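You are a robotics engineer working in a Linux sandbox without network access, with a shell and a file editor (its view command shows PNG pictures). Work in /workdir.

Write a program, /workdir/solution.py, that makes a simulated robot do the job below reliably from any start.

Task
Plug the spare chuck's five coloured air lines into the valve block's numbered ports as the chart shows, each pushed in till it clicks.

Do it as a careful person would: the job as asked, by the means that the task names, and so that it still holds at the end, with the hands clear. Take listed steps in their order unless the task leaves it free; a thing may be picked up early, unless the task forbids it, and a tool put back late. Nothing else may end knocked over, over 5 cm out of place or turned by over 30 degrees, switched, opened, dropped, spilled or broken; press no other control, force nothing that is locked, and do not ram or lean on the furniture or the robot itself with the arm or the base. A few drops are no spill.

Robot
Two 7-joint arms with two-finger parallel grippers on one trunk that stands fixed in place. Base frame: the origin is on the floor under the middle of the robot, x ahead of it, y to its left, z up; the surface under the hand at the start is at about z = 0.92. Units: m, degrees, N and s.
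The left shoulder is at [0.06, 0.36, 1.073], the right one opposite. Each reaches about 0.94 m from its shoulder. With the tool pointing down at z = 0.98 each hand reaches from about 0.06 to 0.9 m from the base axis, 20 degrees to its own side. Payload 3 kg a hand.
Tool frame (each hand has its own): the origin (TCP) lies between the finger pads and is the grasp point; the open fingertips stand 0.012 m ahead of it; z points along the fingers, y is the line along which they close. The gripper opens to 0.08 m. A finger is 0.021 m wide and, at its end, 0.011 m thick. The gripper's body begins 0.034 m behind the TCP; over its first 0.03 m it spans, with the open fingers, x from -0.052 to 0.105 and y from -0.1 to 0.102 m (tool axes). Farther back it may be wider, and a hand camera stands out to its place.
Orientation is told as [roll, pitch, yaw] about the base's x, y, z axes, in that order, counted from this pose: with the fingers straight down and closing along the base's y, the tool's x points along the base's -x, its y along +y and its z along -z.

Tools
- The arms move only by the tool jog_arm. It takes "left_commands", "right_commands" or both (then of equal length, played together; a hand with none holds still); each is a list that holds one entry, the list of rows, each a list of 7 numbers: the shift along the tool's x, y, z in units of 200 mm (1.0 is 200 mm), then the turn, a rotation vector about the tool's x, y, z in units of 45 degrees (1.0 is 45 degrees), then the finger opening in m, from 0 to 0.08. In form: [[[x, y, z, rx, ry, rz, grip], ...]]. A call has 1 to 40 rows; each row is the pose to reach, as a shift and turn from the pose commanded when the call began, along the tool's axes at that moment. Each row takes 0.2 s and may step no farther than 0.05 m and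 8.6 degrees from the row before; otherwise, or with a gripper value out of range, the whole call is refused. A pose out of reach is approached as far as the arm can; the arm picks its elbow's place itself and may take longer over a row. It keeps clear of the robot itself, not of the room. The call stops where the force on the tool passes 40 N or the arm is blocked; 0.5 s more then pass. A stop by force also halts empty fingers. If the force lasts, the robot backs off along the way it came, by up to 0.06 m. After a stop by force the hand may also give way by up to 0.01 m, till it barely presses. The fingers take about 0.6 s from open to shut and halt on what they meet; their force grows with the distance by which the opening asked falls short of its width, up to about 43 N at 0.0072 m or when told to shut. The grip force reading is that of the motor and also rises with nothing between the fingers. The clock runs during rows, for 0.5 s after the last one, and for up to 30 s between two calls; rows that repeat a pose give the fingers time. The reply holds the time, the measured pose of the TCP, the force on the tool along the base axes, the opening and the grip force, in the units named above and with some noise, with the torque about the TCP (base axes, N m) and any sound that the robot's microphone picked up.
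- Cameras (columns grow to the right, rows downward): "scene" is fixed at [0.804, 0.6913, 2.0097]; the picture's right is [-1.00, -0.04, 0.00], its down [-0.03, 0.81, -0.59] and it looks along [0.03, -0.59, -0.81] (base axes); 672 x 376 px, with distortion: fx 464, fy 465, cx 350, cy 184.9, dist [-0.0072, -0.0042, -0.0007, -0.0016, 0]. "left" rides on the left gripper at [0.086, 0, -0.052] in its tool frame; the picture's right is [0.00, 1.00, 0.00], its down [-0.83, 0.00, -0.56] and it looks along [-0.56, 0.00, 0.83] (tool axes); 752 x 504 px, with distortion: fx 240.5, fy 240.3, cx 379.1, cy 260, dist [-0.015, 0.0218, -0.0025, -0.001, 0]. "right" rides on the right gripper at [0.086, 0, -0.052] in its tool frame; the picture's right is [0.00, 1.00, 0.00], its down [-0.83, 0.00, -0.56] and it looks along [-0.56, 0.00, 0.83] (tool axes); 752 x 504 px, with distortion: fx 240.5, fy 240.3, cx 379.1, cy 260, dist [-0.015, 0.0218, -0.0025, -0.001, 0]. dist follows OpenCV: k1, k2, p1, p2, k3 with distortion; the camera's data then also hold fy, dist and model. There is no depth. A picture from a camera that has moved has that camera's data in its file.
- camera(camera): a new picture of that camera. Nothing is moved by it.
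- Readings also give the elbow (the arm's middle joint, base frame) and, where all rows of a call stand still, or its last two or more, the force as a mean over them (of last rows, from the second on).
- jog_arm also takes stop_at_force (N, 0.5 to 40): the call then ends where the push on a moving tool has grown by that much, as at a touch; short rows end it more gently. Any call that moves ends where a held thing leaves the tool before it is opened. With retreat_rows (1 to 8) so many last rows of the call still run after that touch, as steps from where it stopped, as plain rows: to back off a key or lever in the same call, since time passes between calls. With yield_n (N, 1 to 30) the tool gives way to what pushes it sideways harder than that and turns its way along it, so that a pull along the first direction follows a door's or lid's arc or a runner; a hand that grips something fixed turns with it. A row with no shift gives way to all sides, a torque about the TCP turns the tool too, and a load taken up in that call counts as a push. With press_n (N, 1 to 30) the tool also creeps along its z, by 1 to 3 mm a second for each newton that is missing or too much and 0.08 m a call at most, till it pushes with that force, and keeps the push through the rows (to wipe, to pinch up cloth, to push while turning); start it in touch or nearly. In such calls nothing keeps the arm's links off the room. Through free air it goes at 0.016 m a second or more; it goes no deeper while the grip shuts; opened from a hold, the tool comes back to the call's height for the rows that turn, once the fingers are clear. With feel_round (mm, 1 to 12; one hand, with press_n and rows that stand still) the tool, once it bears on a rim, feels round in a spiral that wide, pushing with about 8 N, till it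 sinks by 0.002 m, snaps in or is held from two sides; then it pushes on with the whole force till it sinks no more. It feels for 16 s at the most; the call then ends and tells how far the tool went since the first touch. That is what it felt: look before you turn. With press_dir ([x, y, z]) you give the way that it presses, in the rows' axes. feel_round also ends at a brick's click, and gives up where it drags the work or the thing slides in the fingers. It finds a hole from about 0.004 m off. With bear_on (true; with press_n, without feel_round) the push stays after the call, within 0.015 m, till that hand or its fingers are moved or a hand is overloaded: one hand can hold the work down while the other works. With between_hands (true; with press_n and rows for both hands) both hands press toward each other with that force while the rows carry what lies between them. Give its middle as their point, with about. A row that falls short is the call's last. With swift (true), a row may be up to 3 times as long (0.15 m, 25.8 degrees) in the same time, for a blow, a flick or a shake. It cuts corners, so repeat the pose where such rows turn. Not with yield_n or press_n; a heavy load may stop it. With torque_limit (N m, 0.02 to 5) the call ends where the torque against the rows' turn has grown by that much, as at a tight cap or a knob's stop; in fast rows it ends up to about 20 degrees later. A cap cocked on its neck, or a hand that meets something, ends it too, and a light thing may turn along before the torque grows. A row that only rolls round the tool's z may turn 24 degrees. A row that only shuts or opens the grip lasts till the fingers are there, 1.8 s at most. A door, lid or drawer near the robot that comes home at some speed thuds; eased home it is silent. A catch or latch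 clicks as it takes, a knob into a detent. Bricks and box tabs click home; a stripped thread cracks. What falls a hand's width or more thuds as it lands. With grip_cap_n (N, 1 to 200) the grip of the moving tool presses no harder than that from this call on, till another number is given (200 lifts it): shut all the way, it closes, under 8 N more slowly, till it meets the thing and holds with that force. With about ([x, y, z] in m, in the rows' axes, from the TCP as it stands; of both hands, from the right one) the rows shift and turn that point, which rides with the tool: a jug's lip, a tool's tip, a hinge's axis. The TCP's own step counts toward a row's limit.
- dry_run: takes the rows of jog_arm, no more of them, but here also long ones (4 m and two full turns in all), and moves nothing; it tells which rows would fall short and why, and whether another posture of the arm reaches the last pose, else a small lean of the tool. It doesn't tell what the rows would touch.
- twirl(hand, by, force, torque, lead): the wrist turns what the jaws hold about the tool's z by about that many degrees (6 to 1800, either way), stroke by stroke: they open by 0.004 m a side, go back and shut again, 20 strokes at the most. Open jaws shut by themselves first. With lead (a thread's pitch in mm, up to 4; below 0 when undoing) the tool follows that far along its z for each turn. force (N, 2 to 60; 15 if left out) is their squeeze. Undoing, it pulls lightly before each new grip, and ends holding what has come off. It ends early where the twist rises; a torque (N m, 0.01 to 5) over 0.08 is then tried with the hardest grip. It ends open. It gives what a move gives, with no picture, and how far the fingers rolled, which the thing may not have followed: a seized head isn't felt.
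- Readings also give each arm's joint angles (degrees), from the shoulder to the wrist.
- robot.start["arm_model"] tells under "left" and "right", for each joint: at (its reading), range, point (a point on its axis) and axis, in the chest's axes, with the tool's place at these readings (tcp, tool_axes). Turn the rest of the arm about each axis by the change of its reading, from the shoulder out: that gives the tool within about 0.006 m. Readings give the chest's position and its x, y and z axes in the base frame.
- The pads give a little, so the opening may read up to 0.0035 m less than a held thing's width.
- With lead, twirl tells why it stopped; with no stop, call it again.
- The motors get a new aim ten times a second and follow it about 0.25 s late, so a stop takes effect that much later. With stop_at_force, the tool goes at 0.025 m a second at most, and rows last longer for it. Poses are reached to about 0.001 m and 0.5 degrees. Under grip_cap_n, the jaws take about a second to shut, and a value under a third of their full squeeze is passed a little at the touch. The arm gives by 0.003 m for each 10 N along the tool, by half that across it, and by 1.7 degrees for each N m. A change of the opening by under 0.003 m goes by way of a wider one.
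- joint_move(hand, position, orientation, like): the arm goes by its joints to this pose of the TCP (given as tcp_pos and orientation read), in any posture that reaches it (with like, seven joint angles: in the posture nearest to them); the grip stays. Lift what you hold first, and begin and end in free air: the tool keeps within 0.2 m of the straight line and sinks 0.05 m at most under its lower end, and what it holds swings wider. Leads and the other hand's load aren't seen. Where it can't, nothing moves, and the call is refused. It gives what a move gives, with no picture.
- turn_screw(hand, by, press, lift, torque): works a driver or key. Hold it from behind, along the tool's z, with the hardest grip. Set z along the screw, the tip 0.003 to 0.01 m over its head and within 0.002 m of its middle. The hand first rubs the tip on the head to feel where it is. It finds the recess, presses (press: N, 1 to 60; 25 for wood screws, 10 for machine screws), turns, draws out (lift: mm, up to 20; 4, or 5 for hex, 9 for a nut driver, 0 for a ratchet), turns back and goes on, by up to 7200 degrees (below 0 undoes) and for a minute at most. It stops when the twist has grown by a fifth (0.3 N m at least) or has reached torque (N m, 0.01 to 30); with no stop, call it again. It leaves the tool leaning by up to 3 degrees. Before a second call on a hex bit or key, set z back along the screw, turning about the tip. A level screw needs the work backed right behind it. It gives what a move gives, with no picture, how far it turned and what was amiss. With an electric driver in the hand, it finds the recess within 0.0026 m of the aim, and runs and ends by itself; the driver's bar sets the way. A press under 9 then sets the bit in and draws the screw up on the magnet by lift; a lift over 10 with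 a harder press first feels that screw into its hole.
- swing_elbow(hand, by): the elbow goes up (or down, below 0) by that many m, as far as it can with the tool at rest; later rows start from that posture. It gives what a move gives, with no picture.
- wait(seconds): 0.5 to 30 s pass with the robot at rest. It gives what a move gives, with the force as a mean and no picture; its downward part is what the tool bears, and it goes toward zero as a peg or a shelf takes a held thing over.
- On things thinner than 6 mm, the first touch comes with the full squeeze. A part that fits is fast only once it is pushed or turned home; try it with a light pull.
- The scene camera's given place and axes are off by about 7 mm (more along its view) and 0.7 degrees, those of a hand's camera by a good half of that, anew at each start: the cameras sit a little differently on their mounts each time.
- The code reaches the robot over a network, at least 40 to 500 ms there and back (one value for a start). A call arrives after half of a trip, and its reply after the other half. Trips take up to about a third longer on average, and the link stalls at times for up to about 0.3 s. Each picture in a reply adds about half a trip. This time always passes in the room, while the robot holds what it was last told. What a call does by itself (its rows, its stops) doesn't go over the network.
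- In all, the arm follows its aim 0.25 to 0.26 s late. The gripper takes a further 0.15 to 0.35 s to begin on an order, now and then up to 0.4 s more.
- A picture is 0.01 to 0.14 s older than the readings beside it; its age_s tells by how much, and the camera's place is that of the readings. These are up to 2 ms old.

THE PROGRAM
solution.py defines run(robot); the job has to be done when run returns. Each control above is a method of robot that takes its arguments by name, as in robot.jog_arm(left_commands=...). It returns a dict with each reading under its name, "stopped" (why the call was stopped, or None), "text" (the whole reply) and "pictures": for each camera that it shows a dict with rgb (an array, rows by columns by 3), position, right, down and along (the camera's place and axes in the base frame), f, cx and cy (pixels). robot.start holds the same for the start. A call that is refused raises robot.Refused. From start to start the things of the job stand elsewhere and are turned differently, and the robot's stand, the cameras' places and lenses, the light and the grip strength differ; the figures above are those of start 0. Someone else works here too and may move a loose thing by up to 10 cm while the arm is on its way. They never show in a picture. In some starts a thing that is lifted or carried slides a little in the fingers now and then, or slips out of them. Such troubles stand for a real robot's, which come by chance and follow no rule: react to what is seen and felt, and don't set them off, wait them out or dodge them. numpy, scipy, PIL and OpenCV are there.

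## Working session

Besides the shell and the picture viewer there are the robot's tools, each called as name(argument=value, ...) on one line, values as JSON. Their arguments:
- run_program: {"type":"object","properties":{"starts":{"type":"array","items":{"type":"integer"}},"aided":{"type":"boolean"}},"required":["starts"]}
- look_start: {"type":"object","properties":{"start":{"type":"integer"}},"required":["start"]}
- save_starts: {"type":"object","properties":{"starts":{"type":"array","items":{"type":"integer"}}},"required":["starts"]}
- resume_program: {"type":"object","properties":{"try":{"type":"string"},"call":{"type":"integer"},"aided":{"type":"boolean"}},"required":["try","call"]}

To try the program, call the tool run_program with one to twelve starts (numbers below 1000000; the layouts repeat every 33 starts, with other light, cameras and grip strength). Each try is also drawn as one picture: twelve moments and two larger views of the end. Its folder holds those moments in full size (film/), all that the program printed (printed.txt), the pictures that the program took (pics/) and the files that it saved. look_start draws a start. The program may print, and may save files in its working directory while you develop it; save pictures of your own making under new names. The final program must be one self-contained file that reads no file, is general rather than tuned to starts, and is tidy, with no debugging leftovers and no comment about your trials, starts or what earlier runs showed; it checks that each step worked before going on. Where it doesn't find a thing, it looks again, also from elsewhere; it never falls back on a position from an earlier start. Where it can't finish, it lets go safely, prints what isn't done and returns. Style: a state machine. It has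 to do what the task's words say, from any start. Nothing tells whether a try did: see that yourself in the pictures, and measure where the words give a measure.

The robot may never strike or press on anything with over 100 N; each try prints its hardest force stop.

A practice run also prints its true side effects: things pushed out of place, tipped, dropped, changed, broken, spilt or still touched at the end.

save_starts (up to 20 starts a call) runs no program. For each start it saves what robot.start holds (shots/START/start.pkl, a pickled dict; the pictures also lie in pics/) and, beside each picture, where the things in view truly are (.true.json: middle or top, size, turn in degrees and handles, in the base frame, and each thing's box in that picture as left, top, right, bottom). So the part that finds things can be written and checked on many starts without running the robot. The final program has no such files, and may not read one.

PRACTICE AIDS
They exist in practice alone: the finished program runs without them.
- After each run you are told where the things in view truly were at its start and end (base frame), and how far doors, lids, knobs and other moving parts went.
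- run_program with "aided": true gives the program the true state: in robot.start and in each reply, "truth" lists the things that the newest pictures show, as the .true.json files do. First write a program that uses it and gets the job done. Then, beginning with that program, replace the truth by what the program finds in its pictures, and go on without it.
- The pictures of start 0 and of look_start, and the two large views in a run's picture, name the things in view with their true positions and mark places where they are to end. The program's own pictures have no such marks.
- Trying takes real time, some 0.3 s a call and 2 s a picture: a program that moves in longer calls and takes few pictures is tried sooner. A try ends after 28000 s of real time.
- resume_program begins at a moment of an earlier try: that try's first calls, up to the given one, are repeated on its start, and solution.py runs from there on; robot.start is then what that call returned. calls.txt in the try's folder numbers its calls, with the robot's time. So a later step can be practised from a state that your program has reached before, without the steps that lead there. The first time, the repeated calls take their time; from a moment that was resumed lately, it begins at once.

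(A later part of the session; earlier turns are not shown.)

View /workdir/v/right_0.png

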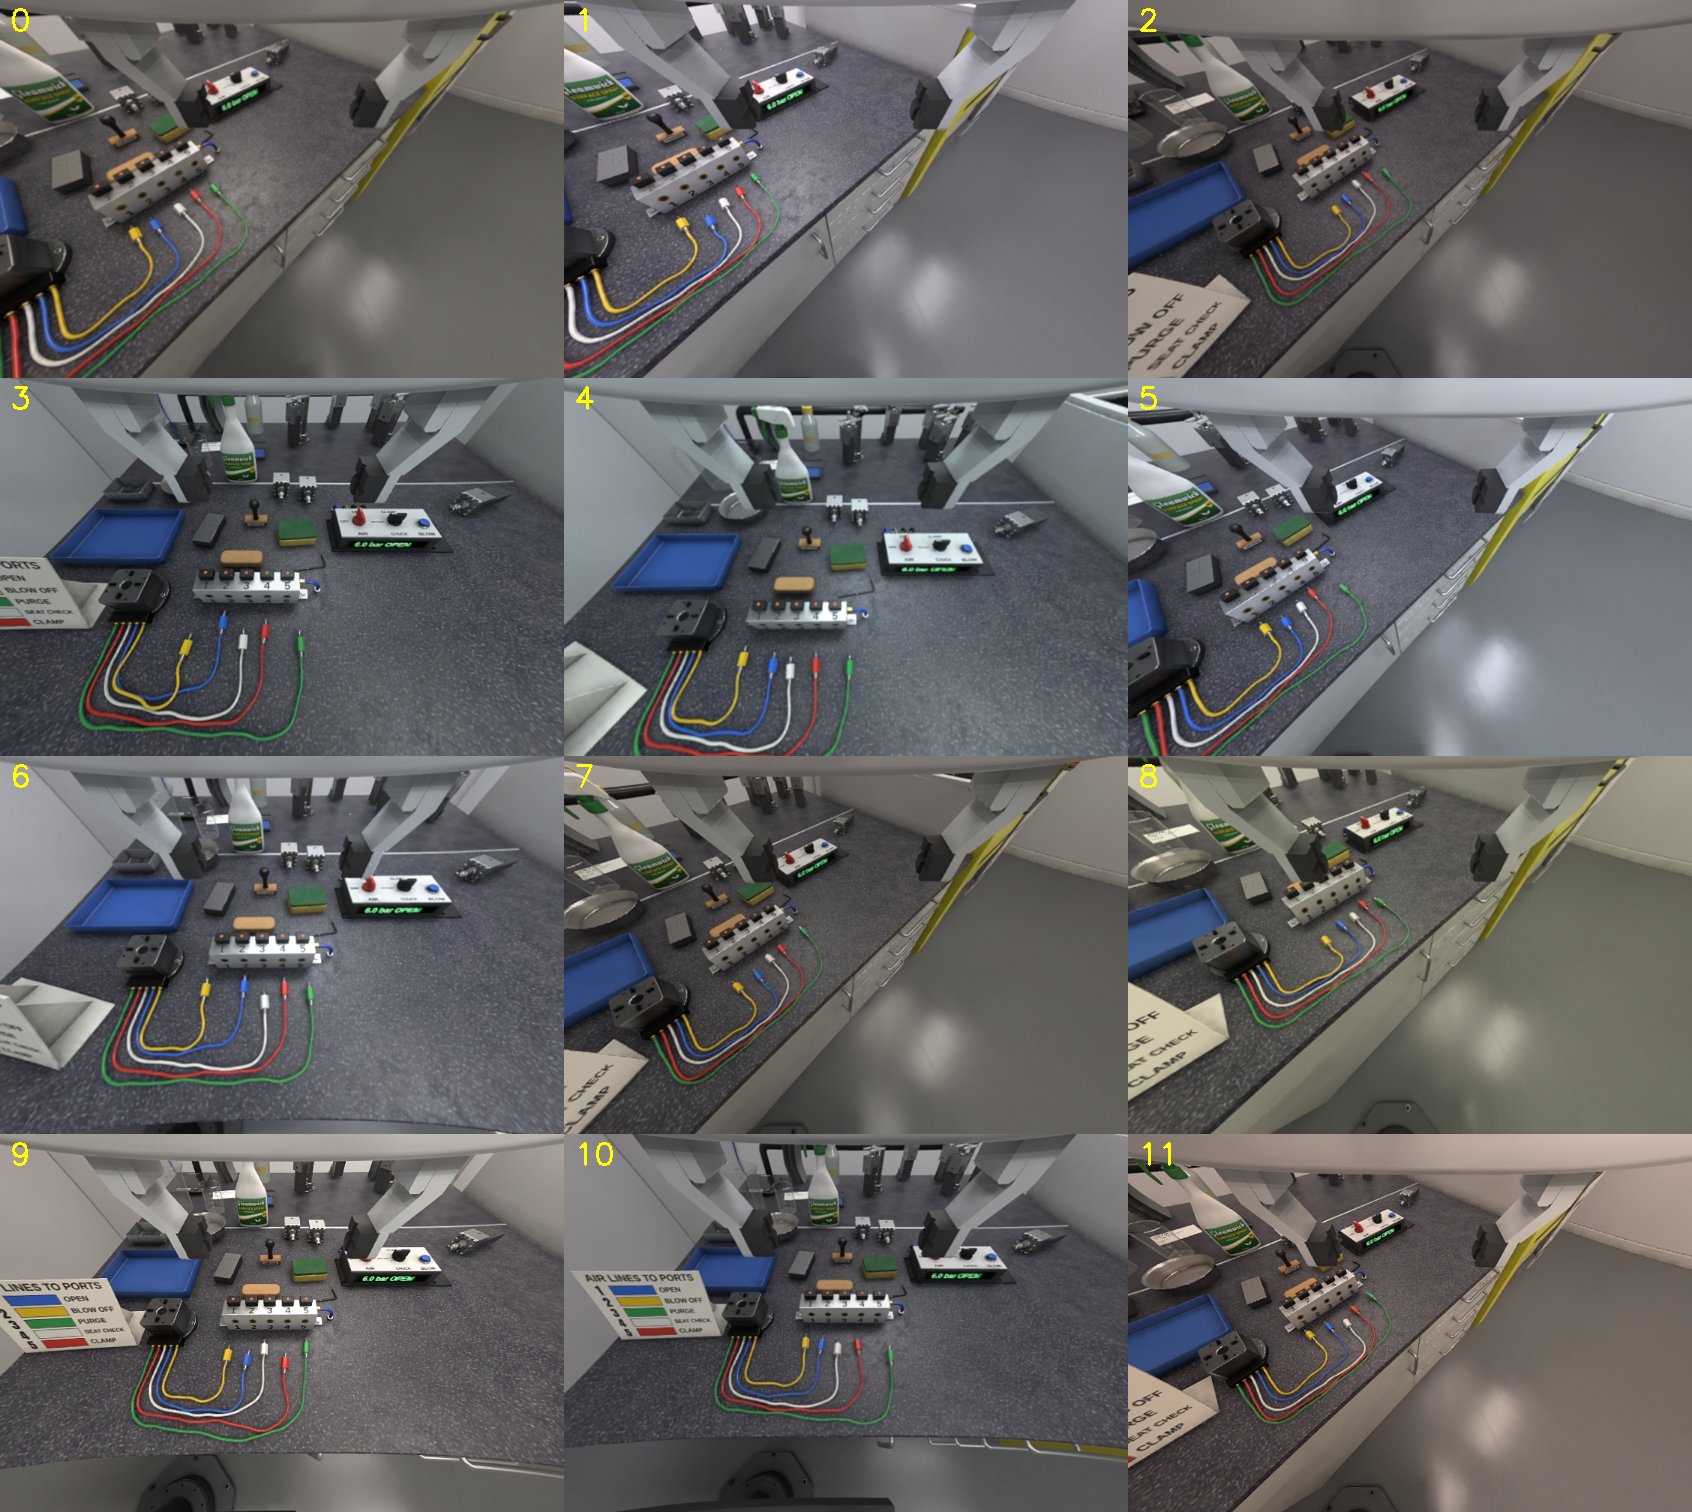

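View /workdir/v/left_0.png

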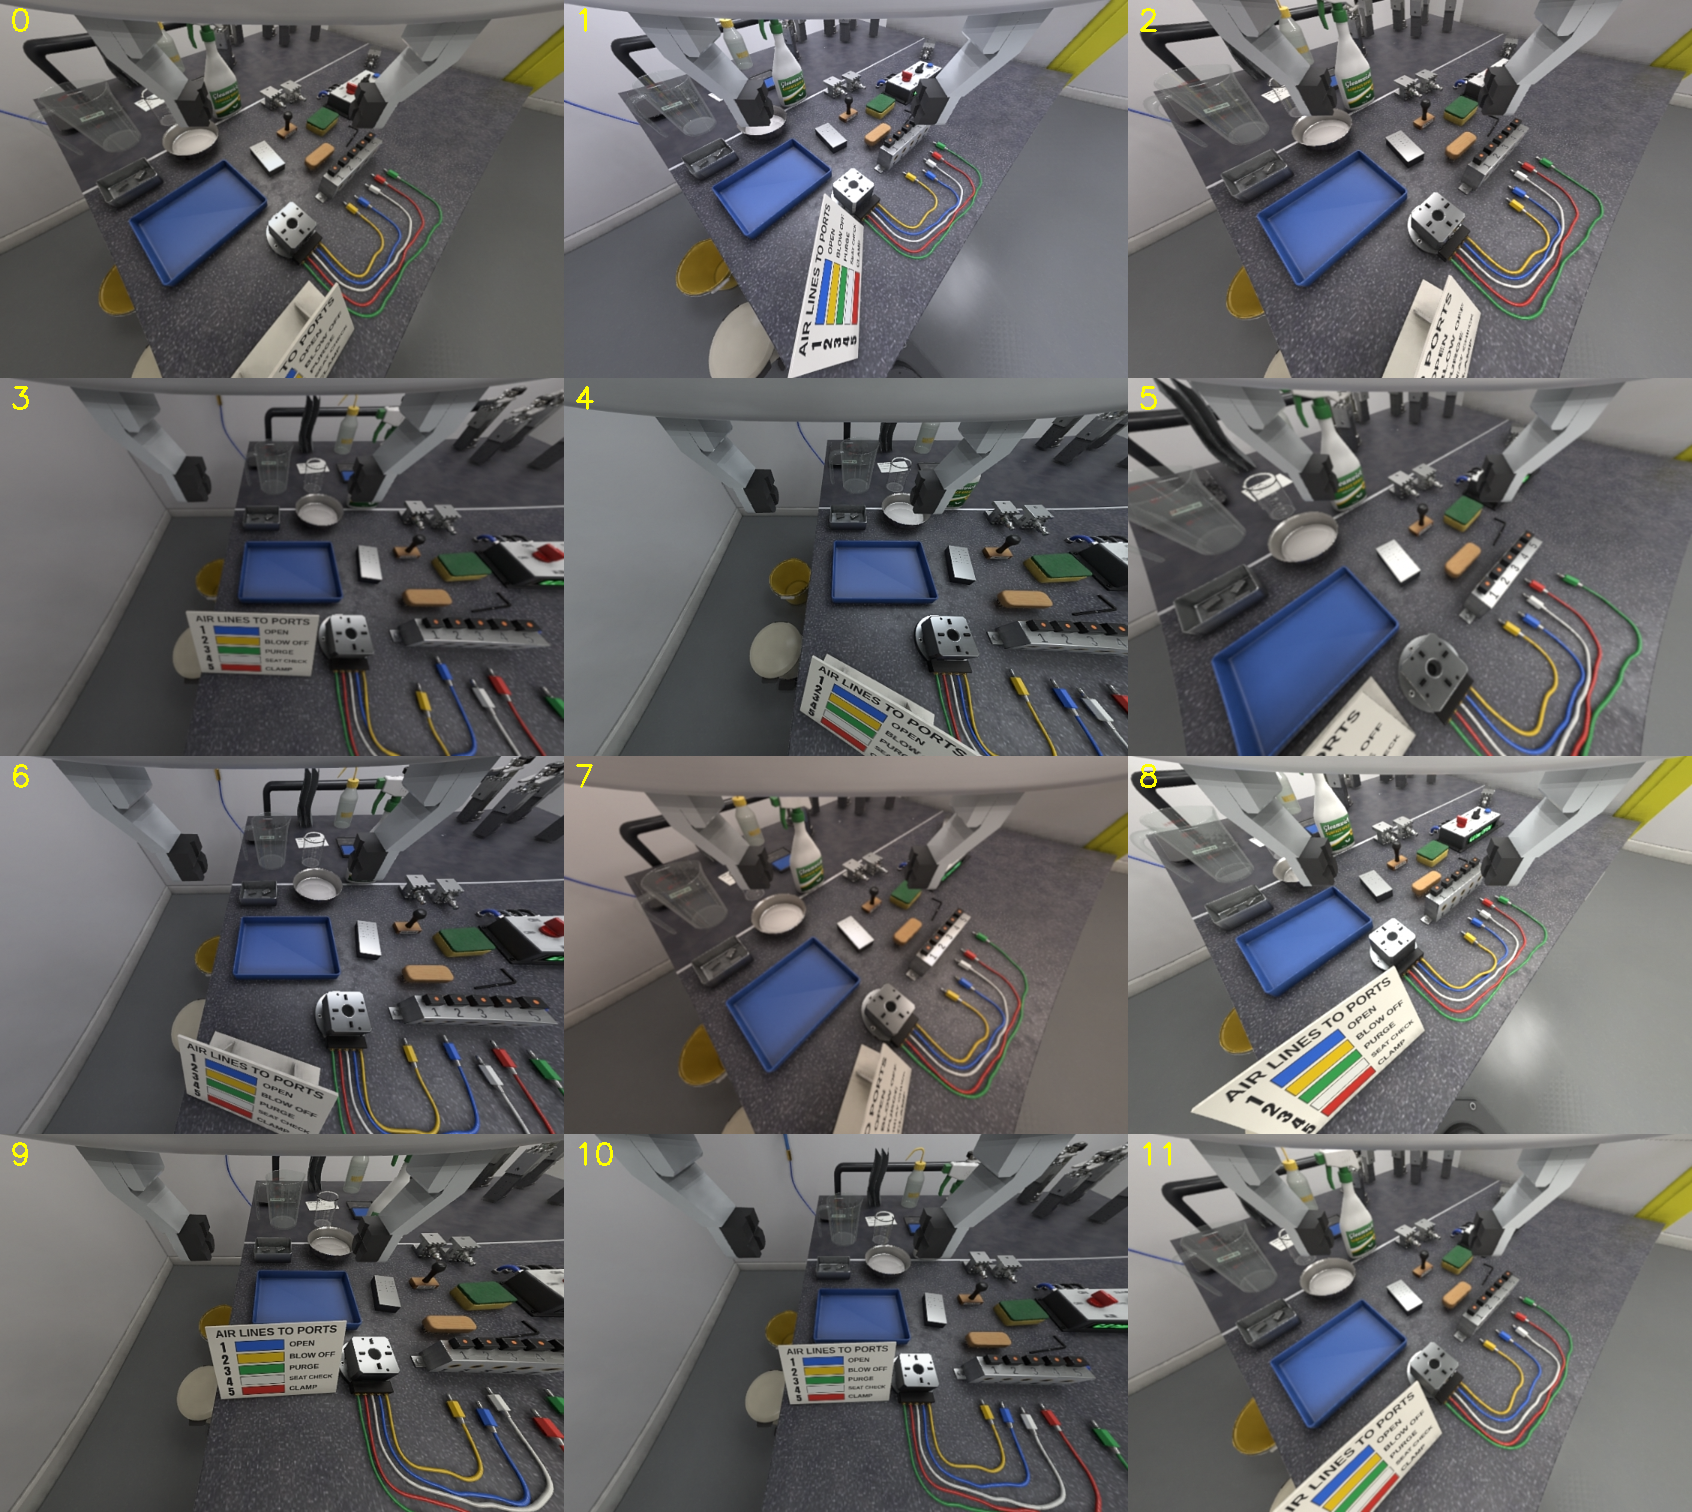

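View /workdir/v/left_1.png

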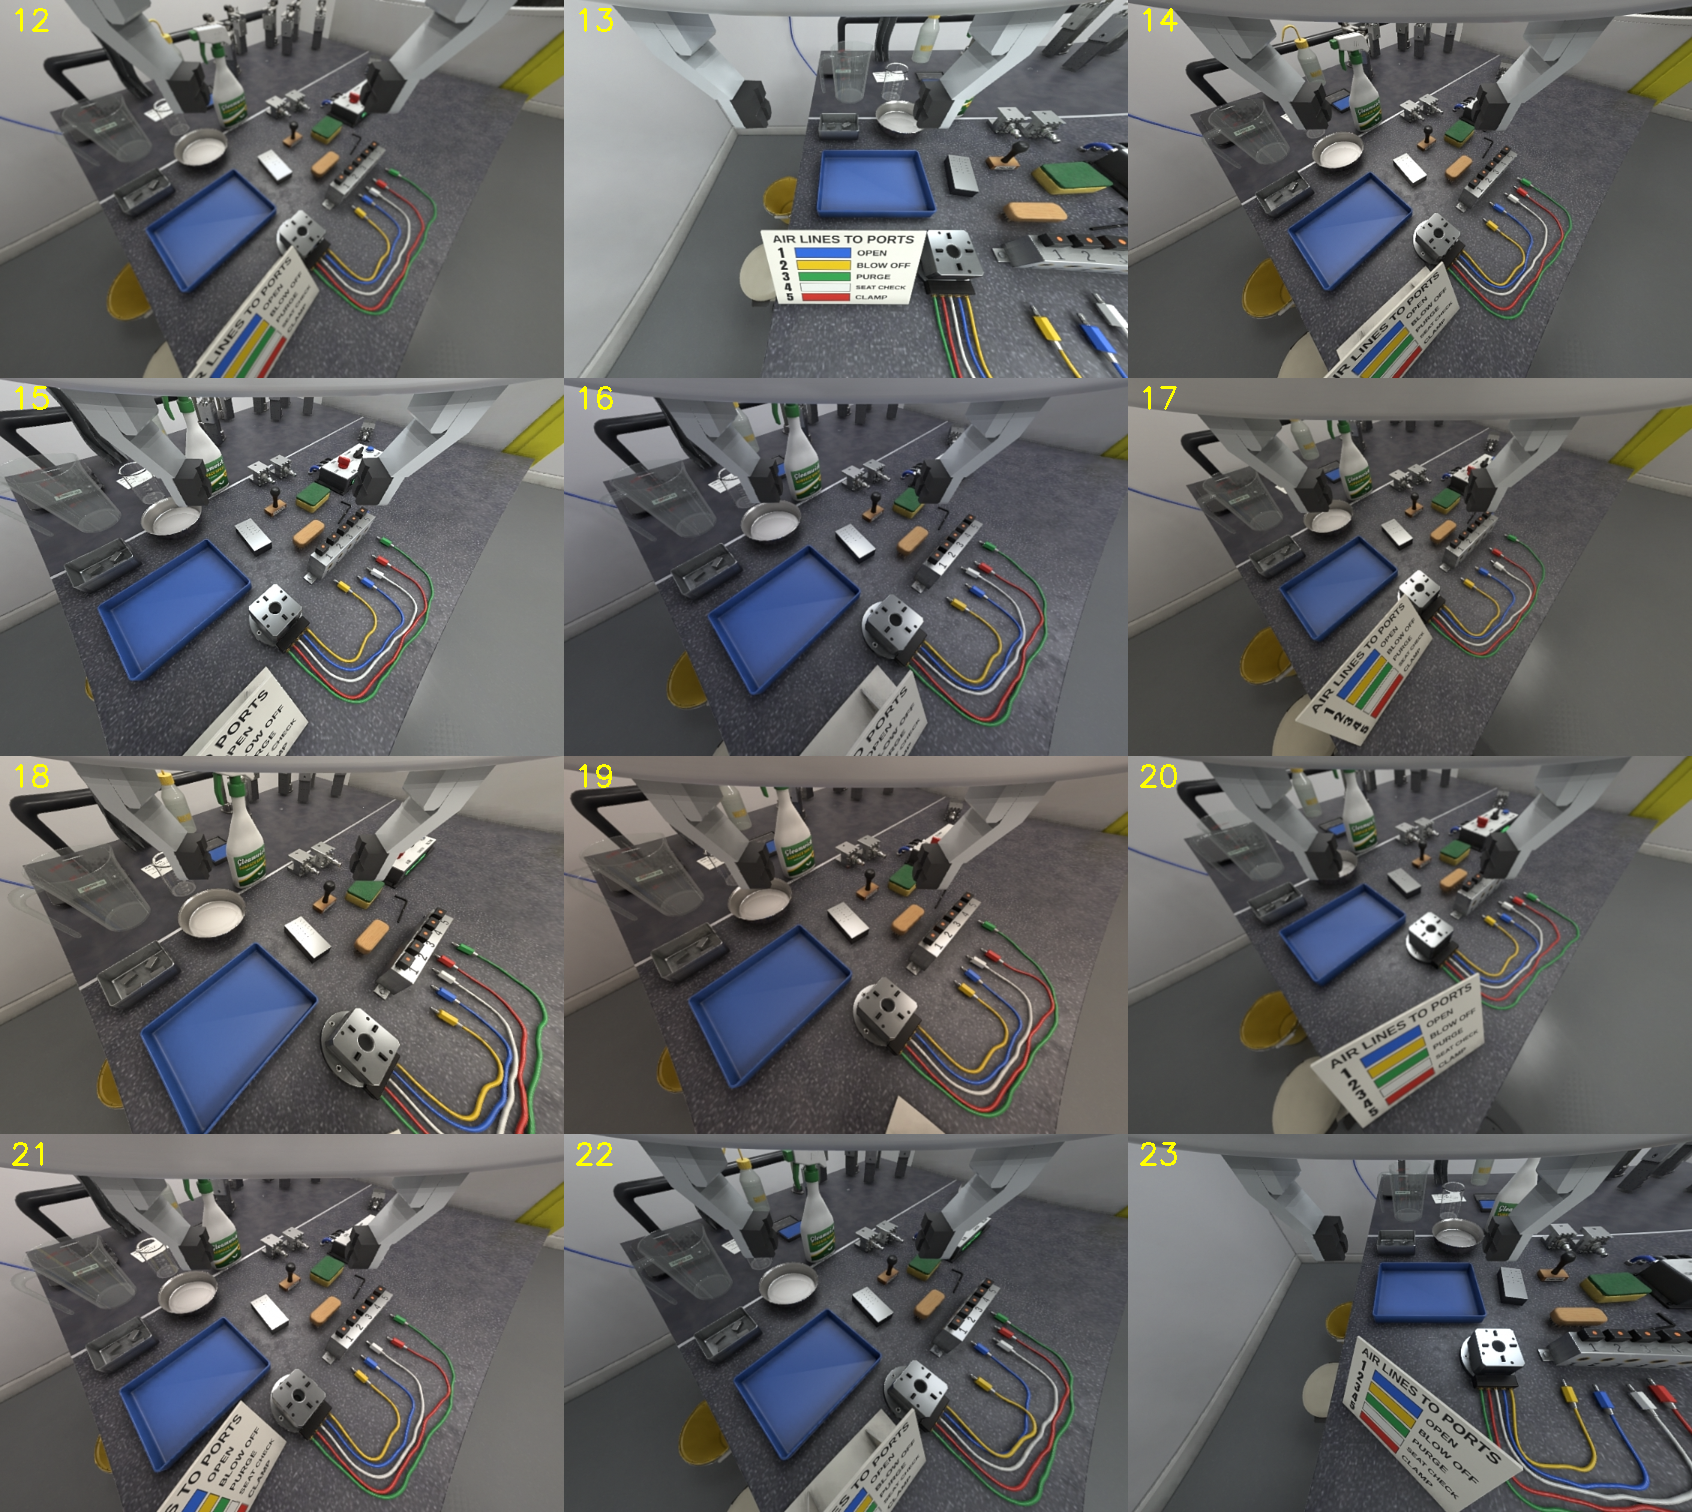

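View /workdir/v/right_2.png

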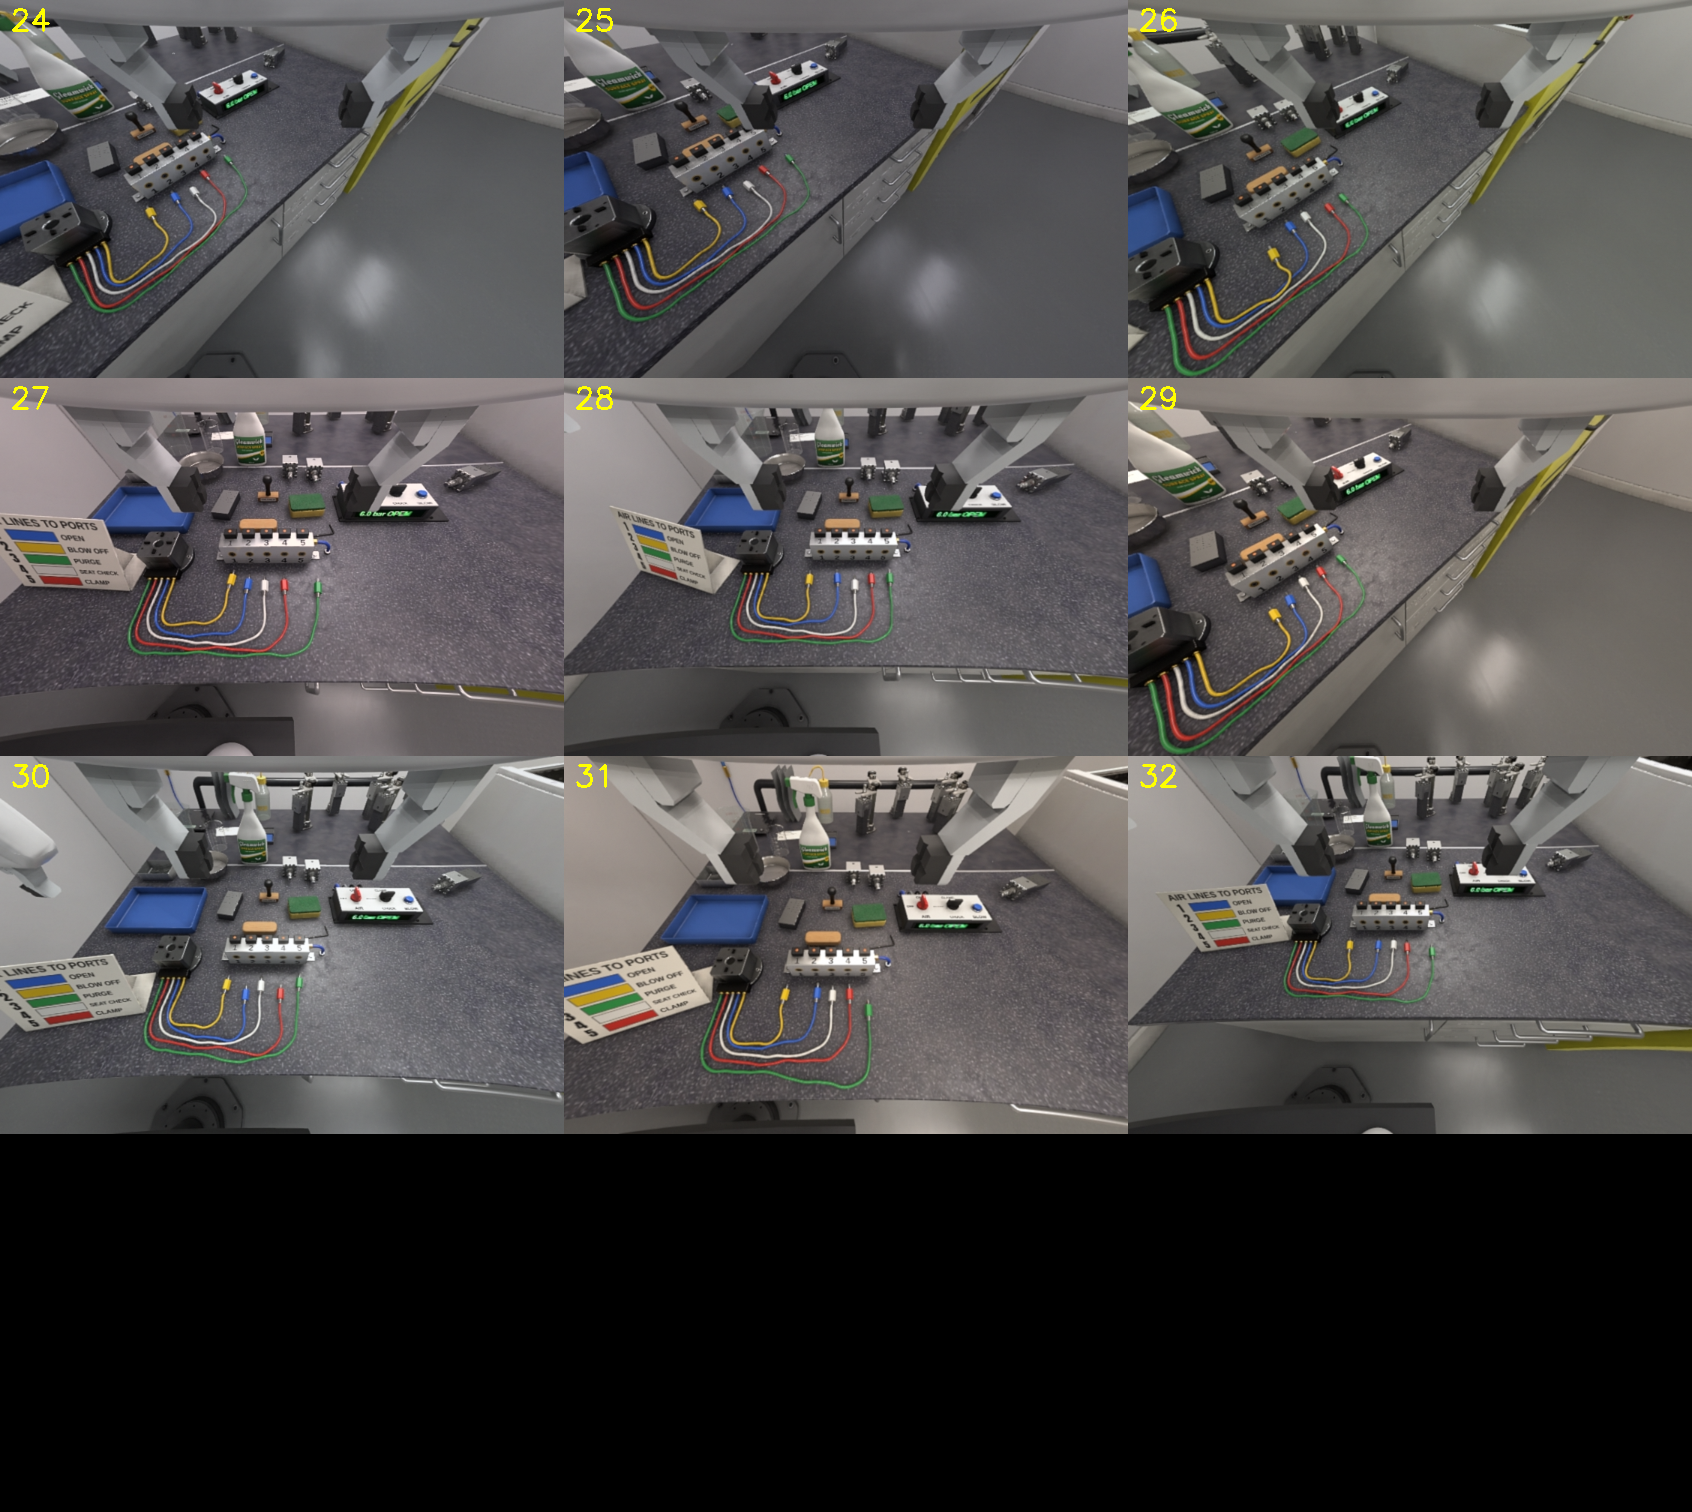

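look_start(start=3)

```text
t: 0.0
left_tcp_pos: [0.4847, -0.0245, 1.2822]
left_orientation: [0.0, 0.0, 0.0]
left_wrist_force: [0.1, 1.0, -0.1]
left_wrist_torque: [0.0, -0.04, -0.01]
left_finger_gap: 0.0798
left_finger_force: 0.1
left_joint angles: [36.1, 4.5, 6.5, 81.7, -0.5, 93.8, 42.5]
left_elbow: [0.1402, 0.2902, 1.381]
right_tcp_pos: [0.4103, -0.4495, 1.2345]
right_orientation: [0.0, 0.0, 0.0]
right_wrist_force: [0.4, 0.2, -0.2]
right_wrist_torque: [0.01, 0.01, 0.03]
right_finger_gap: 0.08
right_finger_force: 0.1
right_joint angles: [-8.4, -35.2, -4.2, 128.0, -2.4, 87.1, -11.7]
right_elbow: [-0.053, -0.3501, 1.3804]
chest position: [-0.0, 0.0, 1.0731]
chest axes: [[1.0, -0.0002, 0.0], [0.0002, 1.0, 0.0], [0.0, 0.0, 1.0]]
pictures: runs/003_start3/pics/000_scene.png, runs/003_start3/pics/000_right.png, runs/003_start3/pics/000_left.png
```

View /workdir/runs/003_start3/pics/000_right.png

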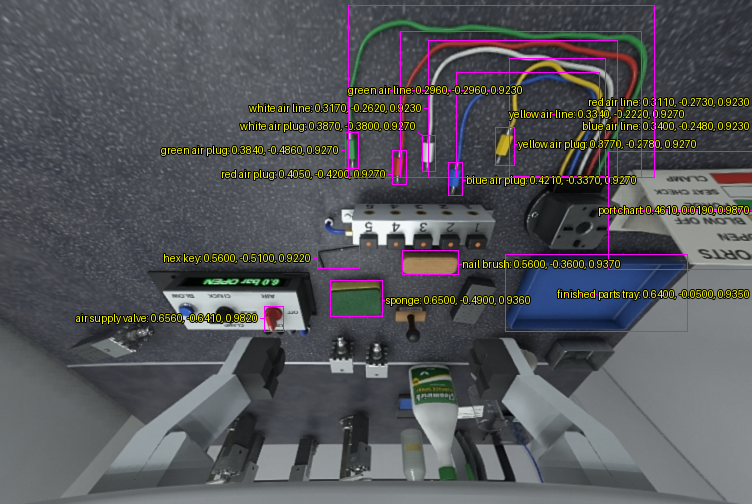

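```bash
cd /workdir; ls -R runs; python3 -c "
import pickle,numpy as np,cv2
from PIL import Image
d=pickle.load(open('shots/3/start.pkl','rb'))
im=d['pictures']['scene']['rgb'][180:300,290:500]
Image.fromarray(cv2.resize(im,None,fx=7,fy=7,interpolation=cv2.INTER_CUBIC)).save('v/a.png')
print(d['arm_model'])
"
```

```text
runs:
003_start3

runs/003_start3:
pics

runs/003_start3/pics:
000_left.json
000_left.png
000_right.json
000_right.png
000_scene.json
000_scene.png
{'left': {'at': [36.08, 4.5, 6.47, 81.74, -0.51, 93.78, 42.48], 'range': [[-164.0, 164.0], [-99.0, 99.0], [-164.0, 164.0], [6.0, 174.0], [-164.0, 164.0], [-33.0, 179.0], [-209.0, 119.0]], 'point': [[0.06, 0.36, 0.0], [0.06, 0.36, 0.0], [0.08, 0.3454, 0.315], [0.1406, 0.2898, 0.3086], [0.4196, 0.0352, 0.4163], [0.4196, 0.0352, 0.4163], [0.4845, -0.0243, 0.3093]], 'axis': [[0.0, 0.0, -1.0], [0.5889, 0.8082, 0.0], [-0.0634, 0.0462, -0.9969], [0.6759, 0.737, -0.0088], [-0.7358, 0.674, -0.0661], [0.6755, 0.7374, 0.0], [-0.0001, 0.0, 1.0]], 'slides': [False, False, False, False, False, False, False], 'tcp': [0.4845, -0.0243, 0.2093], 'tool_axes': [[-1.0, 0.0003, -0.0001], [0.0003, 1.0, 0.0], [0.0001, 0.0, -1.0]]}, 'right': {'at': [-8.39, -35.2, -4.24, 128.03, -2.44, 87.11, -11.72], 'range': [[-164.0, 164.0], [-99.0, 99.0], [-164.0, 164.0], [6.0, 174.0], [-164.0, 164.0], [-33.0, 179.0], [-209.0, 119.0]], 'point': [[0.06, -0.36, 0.0], [0.06, -0.36, 0.0], [-0.1202, -0.3334, 0.2582], [-0.0546, -0.3493, 0.3056], [0.3243, -0.4316, 0.3685], [0.3243, -0.4316, 0.3685], [0.4104, -0.4495, 0.2615]], 'axis': [[0.0, 0.0, 1.0], [0.1459, 0.9893, 0.0], [-0.5703, 0.0841, 0.8171], [0.2053, 0.9778, 0.0426], [0.9778, -0.2031, -0.0506], [0.2034, 0.9791, 0.0001], [-0.0001, 0.0001, -1.0]], 'slides': [False, False, False, False, False, False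, False], 'tcp': [0.4104, -0.4494, 0.1615], 'tool_axes': [[-1.0, 0.0002, 0.0001], [0.0002, 1.0, 0.0001], [-0.0001, 0.0001, -1.0]]}}
```

View /workdir/v/a.png

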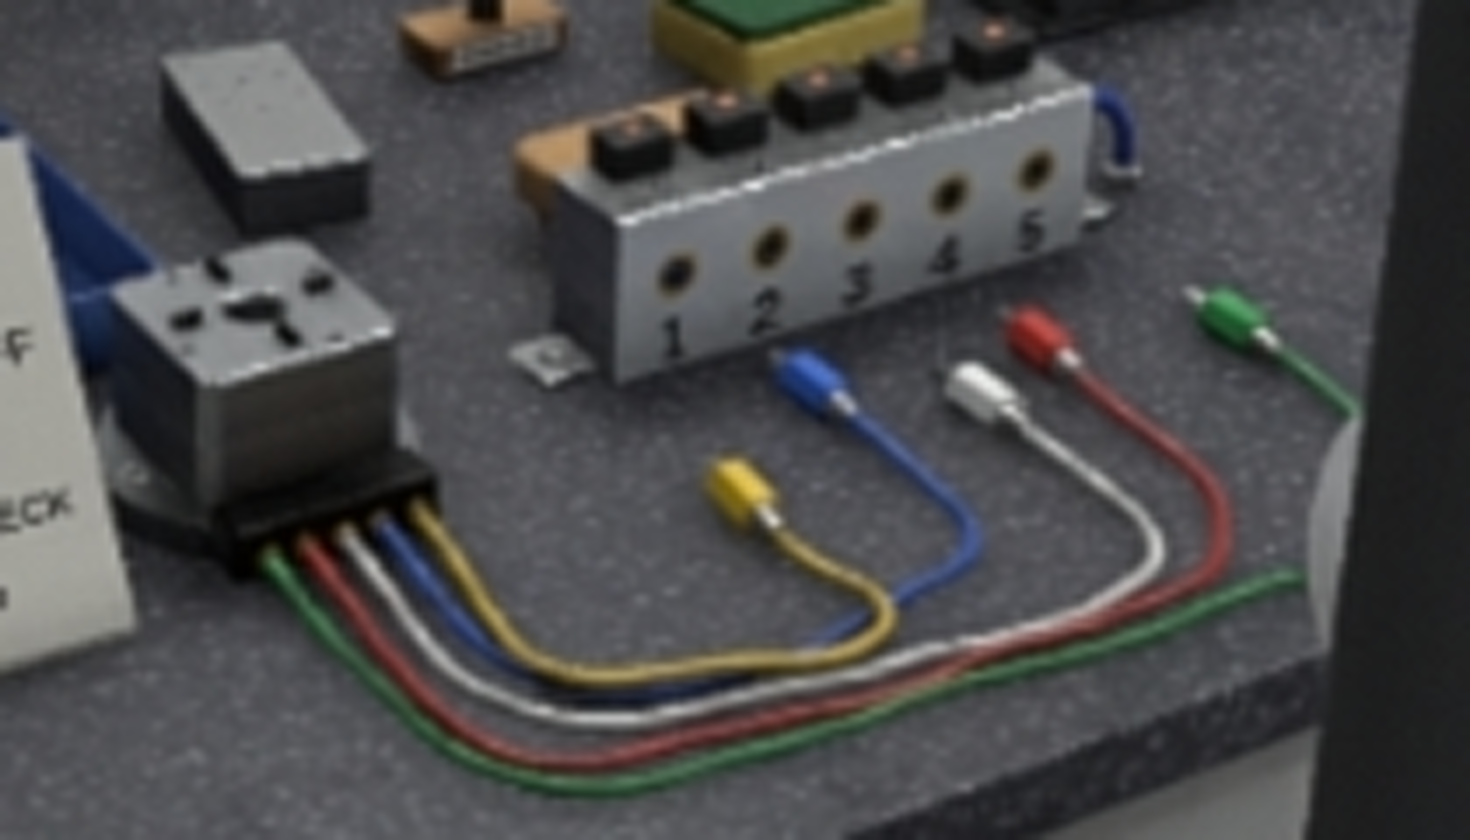

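```bash
cd /workdir; mkdir -p dev; cat > dev/base.py <<'EOF'
import pickle, time
import numpy as np, cv2
from scipy.spatial.transform import Rotation as Rot
R0 = np.diag([-1.,1.,-1.])
def rot_of(rpy): return Rot.from_euler('xyz', rpy, degrees=True).as_matrix() @ R0
def tool_rot(yaw, lean=0., roll=0.):
    """lean>0: fingers point forward (along heading)"""
    return Rot.from_euler('xyz', [roll,-lean,yaw], degrees=True).as_matrix() @ R0
class Arm:
    def __init__(s, robot, hand):
        s.r=robot; s.h=hand; s.last=robot.start; s.grip=float(np.clip(robot.start[hand+'_finger_gap'],0,0.08)); s.n=0
    @property
    def p(s): return np.array(s.last[s.h+'_tcp_pos'])
    @property
    def R(s): return rot_of(s.last[s.h+'_orientation'])
    def rows(s, p, R, grip, step=0.04, turn=8., hold=0):
        p0,Ra=s.p,s.R
        d=Ra.T@(np.array(p)-p0); w=Rot.from_matrix(Ra.T@R).as_rotvec(degrees=True)
        n=max(1,int(np.ceil(max(np.linalg.norm(d)/step,np.linalg.norm(w)/turn))))
        rows=[[*(d*k/n/0.2),*(w*k/n/45),grip] for k in range(1,n+1)]
        rows+= [rows[-1]]*hold
        return [[float(x) for x in r] for r in rows]
    def go(s,p,R=None,grip=None,step=0.04,turn=8.,hold=0,**kw):
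        if R is None: R=s.R
        if grip is not None: s.grip=grip
        s.last=s.r.jog_arm(**{s.h+'_commands':[s.rows(p,R,s.grip,step,turn,hold)]},**kw)
        print('go',s.h,np.round(p,4),'->',s.p,s.last[s.h+'_orientation'],'F',s.last[s.h+'_wrist_force'],'gap',s.last[s.h+'_finger_gap'],s.last['stopped'],s.last[s.h+'_joint angles'],'t',s.last['t'])
        return s.last
    def snap(s,name,cam=None):
        r=s.r.camera(camera=cam or s.h)
        pic=r['pictures'][cam or s.h]
        pickle.dump(dict(pic=pic,p=s.p,R=s.R,gap=s.last[s.h+'_finger_gap'],truth=r.get('truth'),text=r['text']),open(f'{name}.pkl','wb'))
        return r
EOF
cat > dev/e1.py <<'EOF'
def run(robot):
    T={t['name']:t for t in robot.start['truth']}
    print(robot.start['truth'])
    print([m for m in dir(robot) if not m.startswith('_')])
    c=np.mean([T[k+' air plug']['centre'] for k in ['yellow','blue','white','red','green']],0)
    yaw=0. if T['white air plug']['yaw']<-70 else 45.
    f=np.array([np.cos(np.radians(yaw)),np.sin(np.radians(yaw)),0]); l=np.cross([0,0,1],f); z=np.array([0,0,1.])
    a=Arm(robot,'right')
    r=a.go(c+0.2*z,tool_rot(yaw))
    print(r['text'], r.keys(), r['pictures'].keys())
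    r=a.snap('a0'); print(r['text'], r.keys())
    a.go(c+0.12*z,tool_rot(yaw)); a.snap('a1')
    a.go(c+0.07*z-0.01*f,tool_rot(yaw)); a.snap('a2')
    a.go(c+0.07*z-0.01*f+0.06*l,tool_rot(yaw)); a.snap('a3')
    a.go(c+0.07*z-0.01*f-0.06*l,tool_rot(yaw)); a.snap('a4')
    a.go(c+0.04*z-0.01*f,tool_rot(yaw),0.03,hold=2); a.snap('a5')
    a.go(c+0.04*z-0.01*f,tool_rot(yaw),0.0,hold=3); a.snap('a6')
    a.snap('s6','scene')
    a.go(c+0.08*z-0.02*f,tool_rot(yaw+30),0.08); a.snap('a7')
    a.go(c+0.08*z-0.02*f,tool_rot(yaw-30),0.08); a.snap('a8')
    a.go(c+0.08*z+0.0*f,tool_rot(yaw,20),0.08); a.snap('a9')
    a.go(c+0.10*z+0.0*f,tool_rot(yaw,-25),0.08); a.snap('a10')
    a.snap('l10','left')
    a.go(c+0.2*z,tool_rot(yaw))
EOF
cat dev/base.py dev/e1.py > solution.py
```

```text
(no output)
```

run_program(starts=[3], aided=true)

```text
start 3: the program ran to its end; ended at 23 s after 25 calls; force stops 0; side effects: none; picture: runs/004_start3/film.png
truly, at the start (base frame, m): yellow air line middle [0.334, -0.222, 0.927]; yellow air plug middle [0.377, -0.278, 0.927], turned -97.0 degrees; blue air line middle [0.34, -0.248, 0.923]; blue air plug middle [0.421, -0.337, 0.927], turned -90.0 degrees; white air line middle [0.317, -0.262, 0.923]; white air plug middle [0.387, -0.38, 0.927], turned -88.0 degrees; red air line middle [0.311, -0.273, 0.923]; red air plug middle [0.405, -0.42, 0.927], turned -95.0 degrees; green air line middle [0.296, -0.296, 0.923]; green air plug middle [0.384, -0.486, 0.927], turned -90.0 degrees; port chart middle [0.461, 0.019, 0.987], turned -92.0 degrees; nail brush middle [0.56, -0.36, 0.937], turned -90.0 degrees; hex key middle [0.56, -0.51, 0.922], turned -80.0 degrees; sponge middle [0.65, -0.49, 0.936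]; finished parts tray middle [0.64, -0.05, 0.935], turned -90.0 degrees; air supply valve middle [0.656, -0.641, 0.982], turned to 90.0 degrees (shut 0.0, open 90.0)
truly, at the end (base frame, m): yellow air line middle [0.334, -0.222, 0.927]; yellow air plug middle [0.377, -0.278, 0.927], turned -97.0 degrees; blue air line middle [0.34, -0.248, 0.923]; blue air plug middle [0.421, -0.337, 0.927], turned -90.0 degrees; white air line middle [0.317, -0.262, 0.923]; white air plug middle [0.387, -0.38, 0.927], turned -88.0 degrees; red air line middle [0.311, -0.273, 0.923]; red air plug middle [0.405, -0.42, 0.927], turned -95.0 degrees; green air line middle [0.296, -0.296, 0.923]; green air plug middle [0.384, -0.486, 0.927], turned -90.0 degrees; nail brush middle [0.56, -0.36, 0.937], turned -90.0 degrees; hex key middle [0.56, -0.51, 0.922], turned -80.0 degrees; port chart middle [0.461, 0.019, 0.987], turned -92.0 degrees; sponge middle [0.65, -0.49, 0.936]; finished workpiece middle [0.66, -0.26, 0.933], turned -10.0 degrees; rubber stamp middle [0.7, -0.38, 0.959], turned -90.0 degrees
truly, parts that move: air supply valve turns from 0 (shut) to 90 (open) degrees: 90 at the start, 90 to 90 on the way, 90 at the end
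the tool's z of: [180.0, -260.0]
chest position: [-0.0, 0.0, 1.0731]
chest axes: [[1.0, 0.0, 0.0], [0.0, 1.0, 0.0], [0.0, 0.0, 1.0]] dict_keys(['stopped', 'text', 't', 'left_tcp_pos', 'left_orientation', 'left_wrist_force', 'left_wrist_torque', 'left_finger_gap', 'left_finger_force', 'left_joint angles', 'left_elbow', 'right_tcp_pos', 'right_orientation', 'right_wrist_force', 'right_wrist_torque', 'right_finger_gap', 'right_finger_force', 'right_joint angles', 'right_elbow', "right joints allow a turn about the tool's z of", 'chest position', 'chest axes', 'truth', 'pictures']) dict_keys([])
taken dict_keys(['stopped', 'text', 'taken', 'truth', 'pictures'])
go right [ 0.3948 -0.3802  1.047 ] -> [ 0.3949 -0.3785  1.0475] [0.0, 0.1, 0.0] F [0.5, -0.9, 0.2] gap 0.08 None [-5.1, -37.3, 1.9, 157.2, 1.3, 60.3, -4.2] t 2.9
go right [ 0.3848 -0.3802  0.997 ] -> [ 0.3845 -0.3804  0.9969] [0.0, 0.0, 0.0] F [0.0, 0.3, -0.3] gap 0.08 None [-5.2, -35.1, 1.7, 163.7, 1.3, 51.5, -4.5] t 4.3
go right [ 0.3848 -0.3202  0.997 ] -> [ 0.3851 -0.3206  0.997 ] [-0.2, 0.0, -0.1] F [0.2, -0.8, -0.4] gap 0.08 None [0.0, -34.8, 7.6, 163.3, 5.3, 51.5, 3.0] t 5.8
go right [ 0.3848 -0.4402  0.997 ] -> [ 0.3846 -0.4398  0.9973] [0.5, 0.0, 0.1] F [0.4, 0.3, 0.0] gap 0.08 None [-9.8, -33.1, -4.6, 162.2, -2.6, 51.0, -12.0] t 7.4
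go right [ 0.3848 -0.3802  0.967 ] -> [ 0.3854 -0.3799  0.966 ] [-0.2, -0.1, 0.0] F [0.5, -0.6, 0.5] gap 0.03 None [-4.8, -31.0, 1.6, 166.1, 0.9, 44.8, -4.1] t 9.3
go right [ 0.3848 -0.3802  0.967 ] -> [ 0.3849 -0.3797  0.9671] [-0.2, -0.1, 0.0] F [-0.8, -0.3, -0.8] gap 0.0002 None [-4.8, -31.3, 1.6, 166.1, 0.9, 45.1, -4.1] t 11.1
go right [ 0.3748 -0.3802  1.007 ] -> [ 0.3747 -0.3811  1.0067] [0.0, -0.1, 30.3] F [-0.3, -0.3, -0.3] gap 0.0801 None [0.9, -38.7, -5.1, 164.4, -3.9, 54.2, -31.2] t 13.3
go right [ 0.3748 -0.3802  1.007 ] -> [ 0.375  -0.3802  1.0069] [0.2, 0.2, -30.4] F [0.3, 0.3, 0.0] gap 0.0801 None [-10.9, -38.6, 7.6, 164.1, 6.1, 54.6, 21.8] t 15.9
go right [ 0.3948 -0.3802  1.007 ] -> [ 0.3955 -0.3802  1.0069] [-0.2, -20.0, 0.0] F [0.7, 0.0, 0.7] gap 0.0801 None [-18.4, -46.3, 20.6, 173.8, 28.1, 33.2, -22.5] t 18.2
go right [ 0.3948 -0.3802  1.027 ] -> [ 0.394  -0.381   1.0267] [-0.1, 25.2, 0.0] F [-0.1, 0.5, -0.8] gap 0.0801 None [-30.9, -20.5, 26.7, 142.4, 5.8, 81.4, -9.9] t 20.6
go right [ 0.3948 -0.3802  1.127 ] -> [ 0.3944 -0.3811  1.1282] [0.3, -0.2, 0.2] F [0.5, -0.3, -1.1] gap 0.0801 None [-27.6, -43.7, 19.3, 147.2, 14.0, 75.2, -17.3] t 22.8
```

```bash
cd /workdir; ls -R runs/004_start3 | head -80; head -c 2500 runs/004_start3/printed.txt | tail -c 600; echo; sed -n 2,30p runs/004_start3/printed.txt | cut -c1-300; cat runs/004_start3/calls.txt | cut -c1-200 | head
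```

```text
runs/004_start3:
a0.pkl
a1.pkl
a10.pkl
a2.pkl
a3.pkl
a4.pkl
a5.pkl
a6.pkl
a7.pkl
a8.pkl
a9.pkl
calls.txt
film
film.png
l10.pkl
pics
printed.txt
s6.pkl
solution.py

runs/004_start3/film:
00_0s.png
01_0s.png
02_6s.png
03_6s.png
04_11s.png
05_11s.png
06_12s.png
07_12s.png
08_18s.png
09_18s.png
10_23s.png
11_23s.png

runs/004_start3/pics:
000_left.json
000_left.png
000_right.json
000_right.png
000_scene.json
000_scene.png
002_right.json
002_right.png
004_right.json
004_right.png
006_right.json
006_right.png
009_right.json
009_right.png
011_right.json
011_right.png
013_right.json
013_right.png
016_right.json
016_right.png
017_scene.json
017_scene.png
019_right.json
019_right.png
021_right.json
021_right.png
024_right.json
024_right.png
026_right.json
026_right.png
027_left.json
027_left.png
 -90.0, 'tilt': 0, 'foot_top_z': [0.92, 0.954]}, {'name': 'hex key', 'centre': [0.56, -0.51, 0.922], 'size': [0.095, 0.036, 0.005], 'yaw': -80.0, 'tilt': 0, 'foot_top_z': [0.92, 0.925], 'handles': [[0.543, -0.503, 0.922]]}, {'name': 'sponge', 'centre': [0.65, -0.49, 0.936], 'corners': [[0.684, -0.532, 0.923], [0.676, -0.443, 0.923], [0.616, -0.448, 0.937], [0.624, -0.537, 0.949]], 'top_z': 0.952}, {'name': 'finished parts tray', 'centre': [0.64, -0.05, 0.935], 'size': [0.24, 0.17, 0.03], 'yaw': -90.0, 'tilt': 0, 'foot_top_z': [0.92, 0.95]}, {'name': 'air supply valve', 'centre': [0.656, -0.641
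['Refused', 'start']
go right [ 0.3948 -0.3802  1.127 ] -> [ 0.3946 -0.3814  1.1267] [-0.1, 0.0, 0.0] F [-0.3, -0.1, 0.4] gap 0.08 None [-5.5, -40.9, 1.6, 147.6, 1.0, 73.2, -4.5] t 1.4
t: 1.4
left_tcp_pos: [0.4847, -0.0245, 1.2822]
left_orientation: [0.0, 0.0, 0.0]
left_wrist_force: [-0.4, 0.4, 0.3]
left_wrist_torque: [-0.01, -0.01, 0.0]
left_finger_gap: 0.0798
left_finger_force: 0.0
left_joint angles: [36.1, 4.5, 6.5, 81.7, -0.5, 93.8, 42.5]
left_elbow: [0.1402, 0.2902, 1.381]
right_tcp_pos: [0.3946, -0.3814, 1.1267]
right_orientation: [-0.1, 0.0, 0.0]
right_wrist_force: [-0.3, -0.1, 0.4]
right_wrist_torque: [0.03, -0.05, -0.01]
right_finger_gap: 0.08
right_finger_force: 0.0
right_joint angles: [-5.5, -40.9, 1.6, 147.6, 1.0, 73.2, -4.5]
right_elbow: [-0.0833, -0.3427, 1.3694]
right joints allow a turn about the tool's z of: [180.0, -260.0]
chest position: [-0.0, 0.0, 1.0731]
chest axes: [[1.0, 0.0, 0.0], [0.0, 1.0, 0.0], [0.0, 0.0, 1.0]] dict_keys(['stopped', 'text', 't', 'left_tcp_pos', 'left_orientation', 'left_wrist_force', 'left_wrist_torque', 'left_finger_gap', 'left_finger_force', 'left_joint angles', 'left_elbow', 'right_tcp_pos', 'right_orientation', 'right_wris
taken dict_keys(['stopped', 'text', 'taken', 'truth', 'pictures'])
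go right [ 0.3948 -0.3802  1.047 ] -> [ 0.3949 -0.3785  1.0475] [0.0, 0.1, 0.0] F [0.5, -0.9, 0.2] gap 0.08 None [-5.1, -37.3, 1.9, 157.2, 1.3, 60.3, -4.2] t 2.9
go right [ 0.3848 -0.3802  0.997 ] -> [ 0.3845 -0.3804  0.9969] [0.0, 0.0, 0.0] F [0.0, 0.3, -0.3] gap 0.08 None [-5.2, -35.1, 1.7, 163.7, 1.3, 51.5, -4.5] t 4.3
go right [ 0.3848 -0.3202  0.997 ] -> [ 0.3851 -0.3206  0.997 ] [-0.2, 0.0, -0.1] F [0.2, -0.8, -0.4] gap 0.08 None [0.0, -34.8, 7.6, 163.3, 5.3, 51.5, 3.0] t 5.8
go right [ 0.3848 -0.4402  0.997 ] -> [ 0.3846 -0.4398  0.9973] [0.5, 0.0, 0.1] F [0.4, 0.3, 0.0] gap 0.08 None [-9.8, -33.1, -4.6, 162.2, -2.6, 51.0, -12.0] t 7.4
go right [ 0.3848 -0.3802  0.967 ] -> [ 0.3854 -0.3799  0.966 ] [-0.2, -0.1, 0.0] F [0.5, -0.6, 0.5] gap 0.03 None [-4.8, -31.0, 1.6, 166.1, 0.9, 44.8, -4.1] t 9.3
go right [ 0.3848 -0.3802  0.967 ] -> [ 0.3849 -0.3797  0.9671] [-0.2, -0.1, 0.0] F [-0.8, -0.3, -0.8] gap 0.0002 None [-4.8, -31.3, 1.6, 166.1, 0.9, 45.1, -4.1] t 11.1
1 1.4 s jog_arm
2 1.6 s camera
3 2.9 s jog_arm
4 3.1 s camera
5 4.3 s jog_arm
6 4.5 s camera
7 5.8 s jog_arm
8 6.0 s camera
9 7.4 s jog_arm
10 7.7 s camera
```

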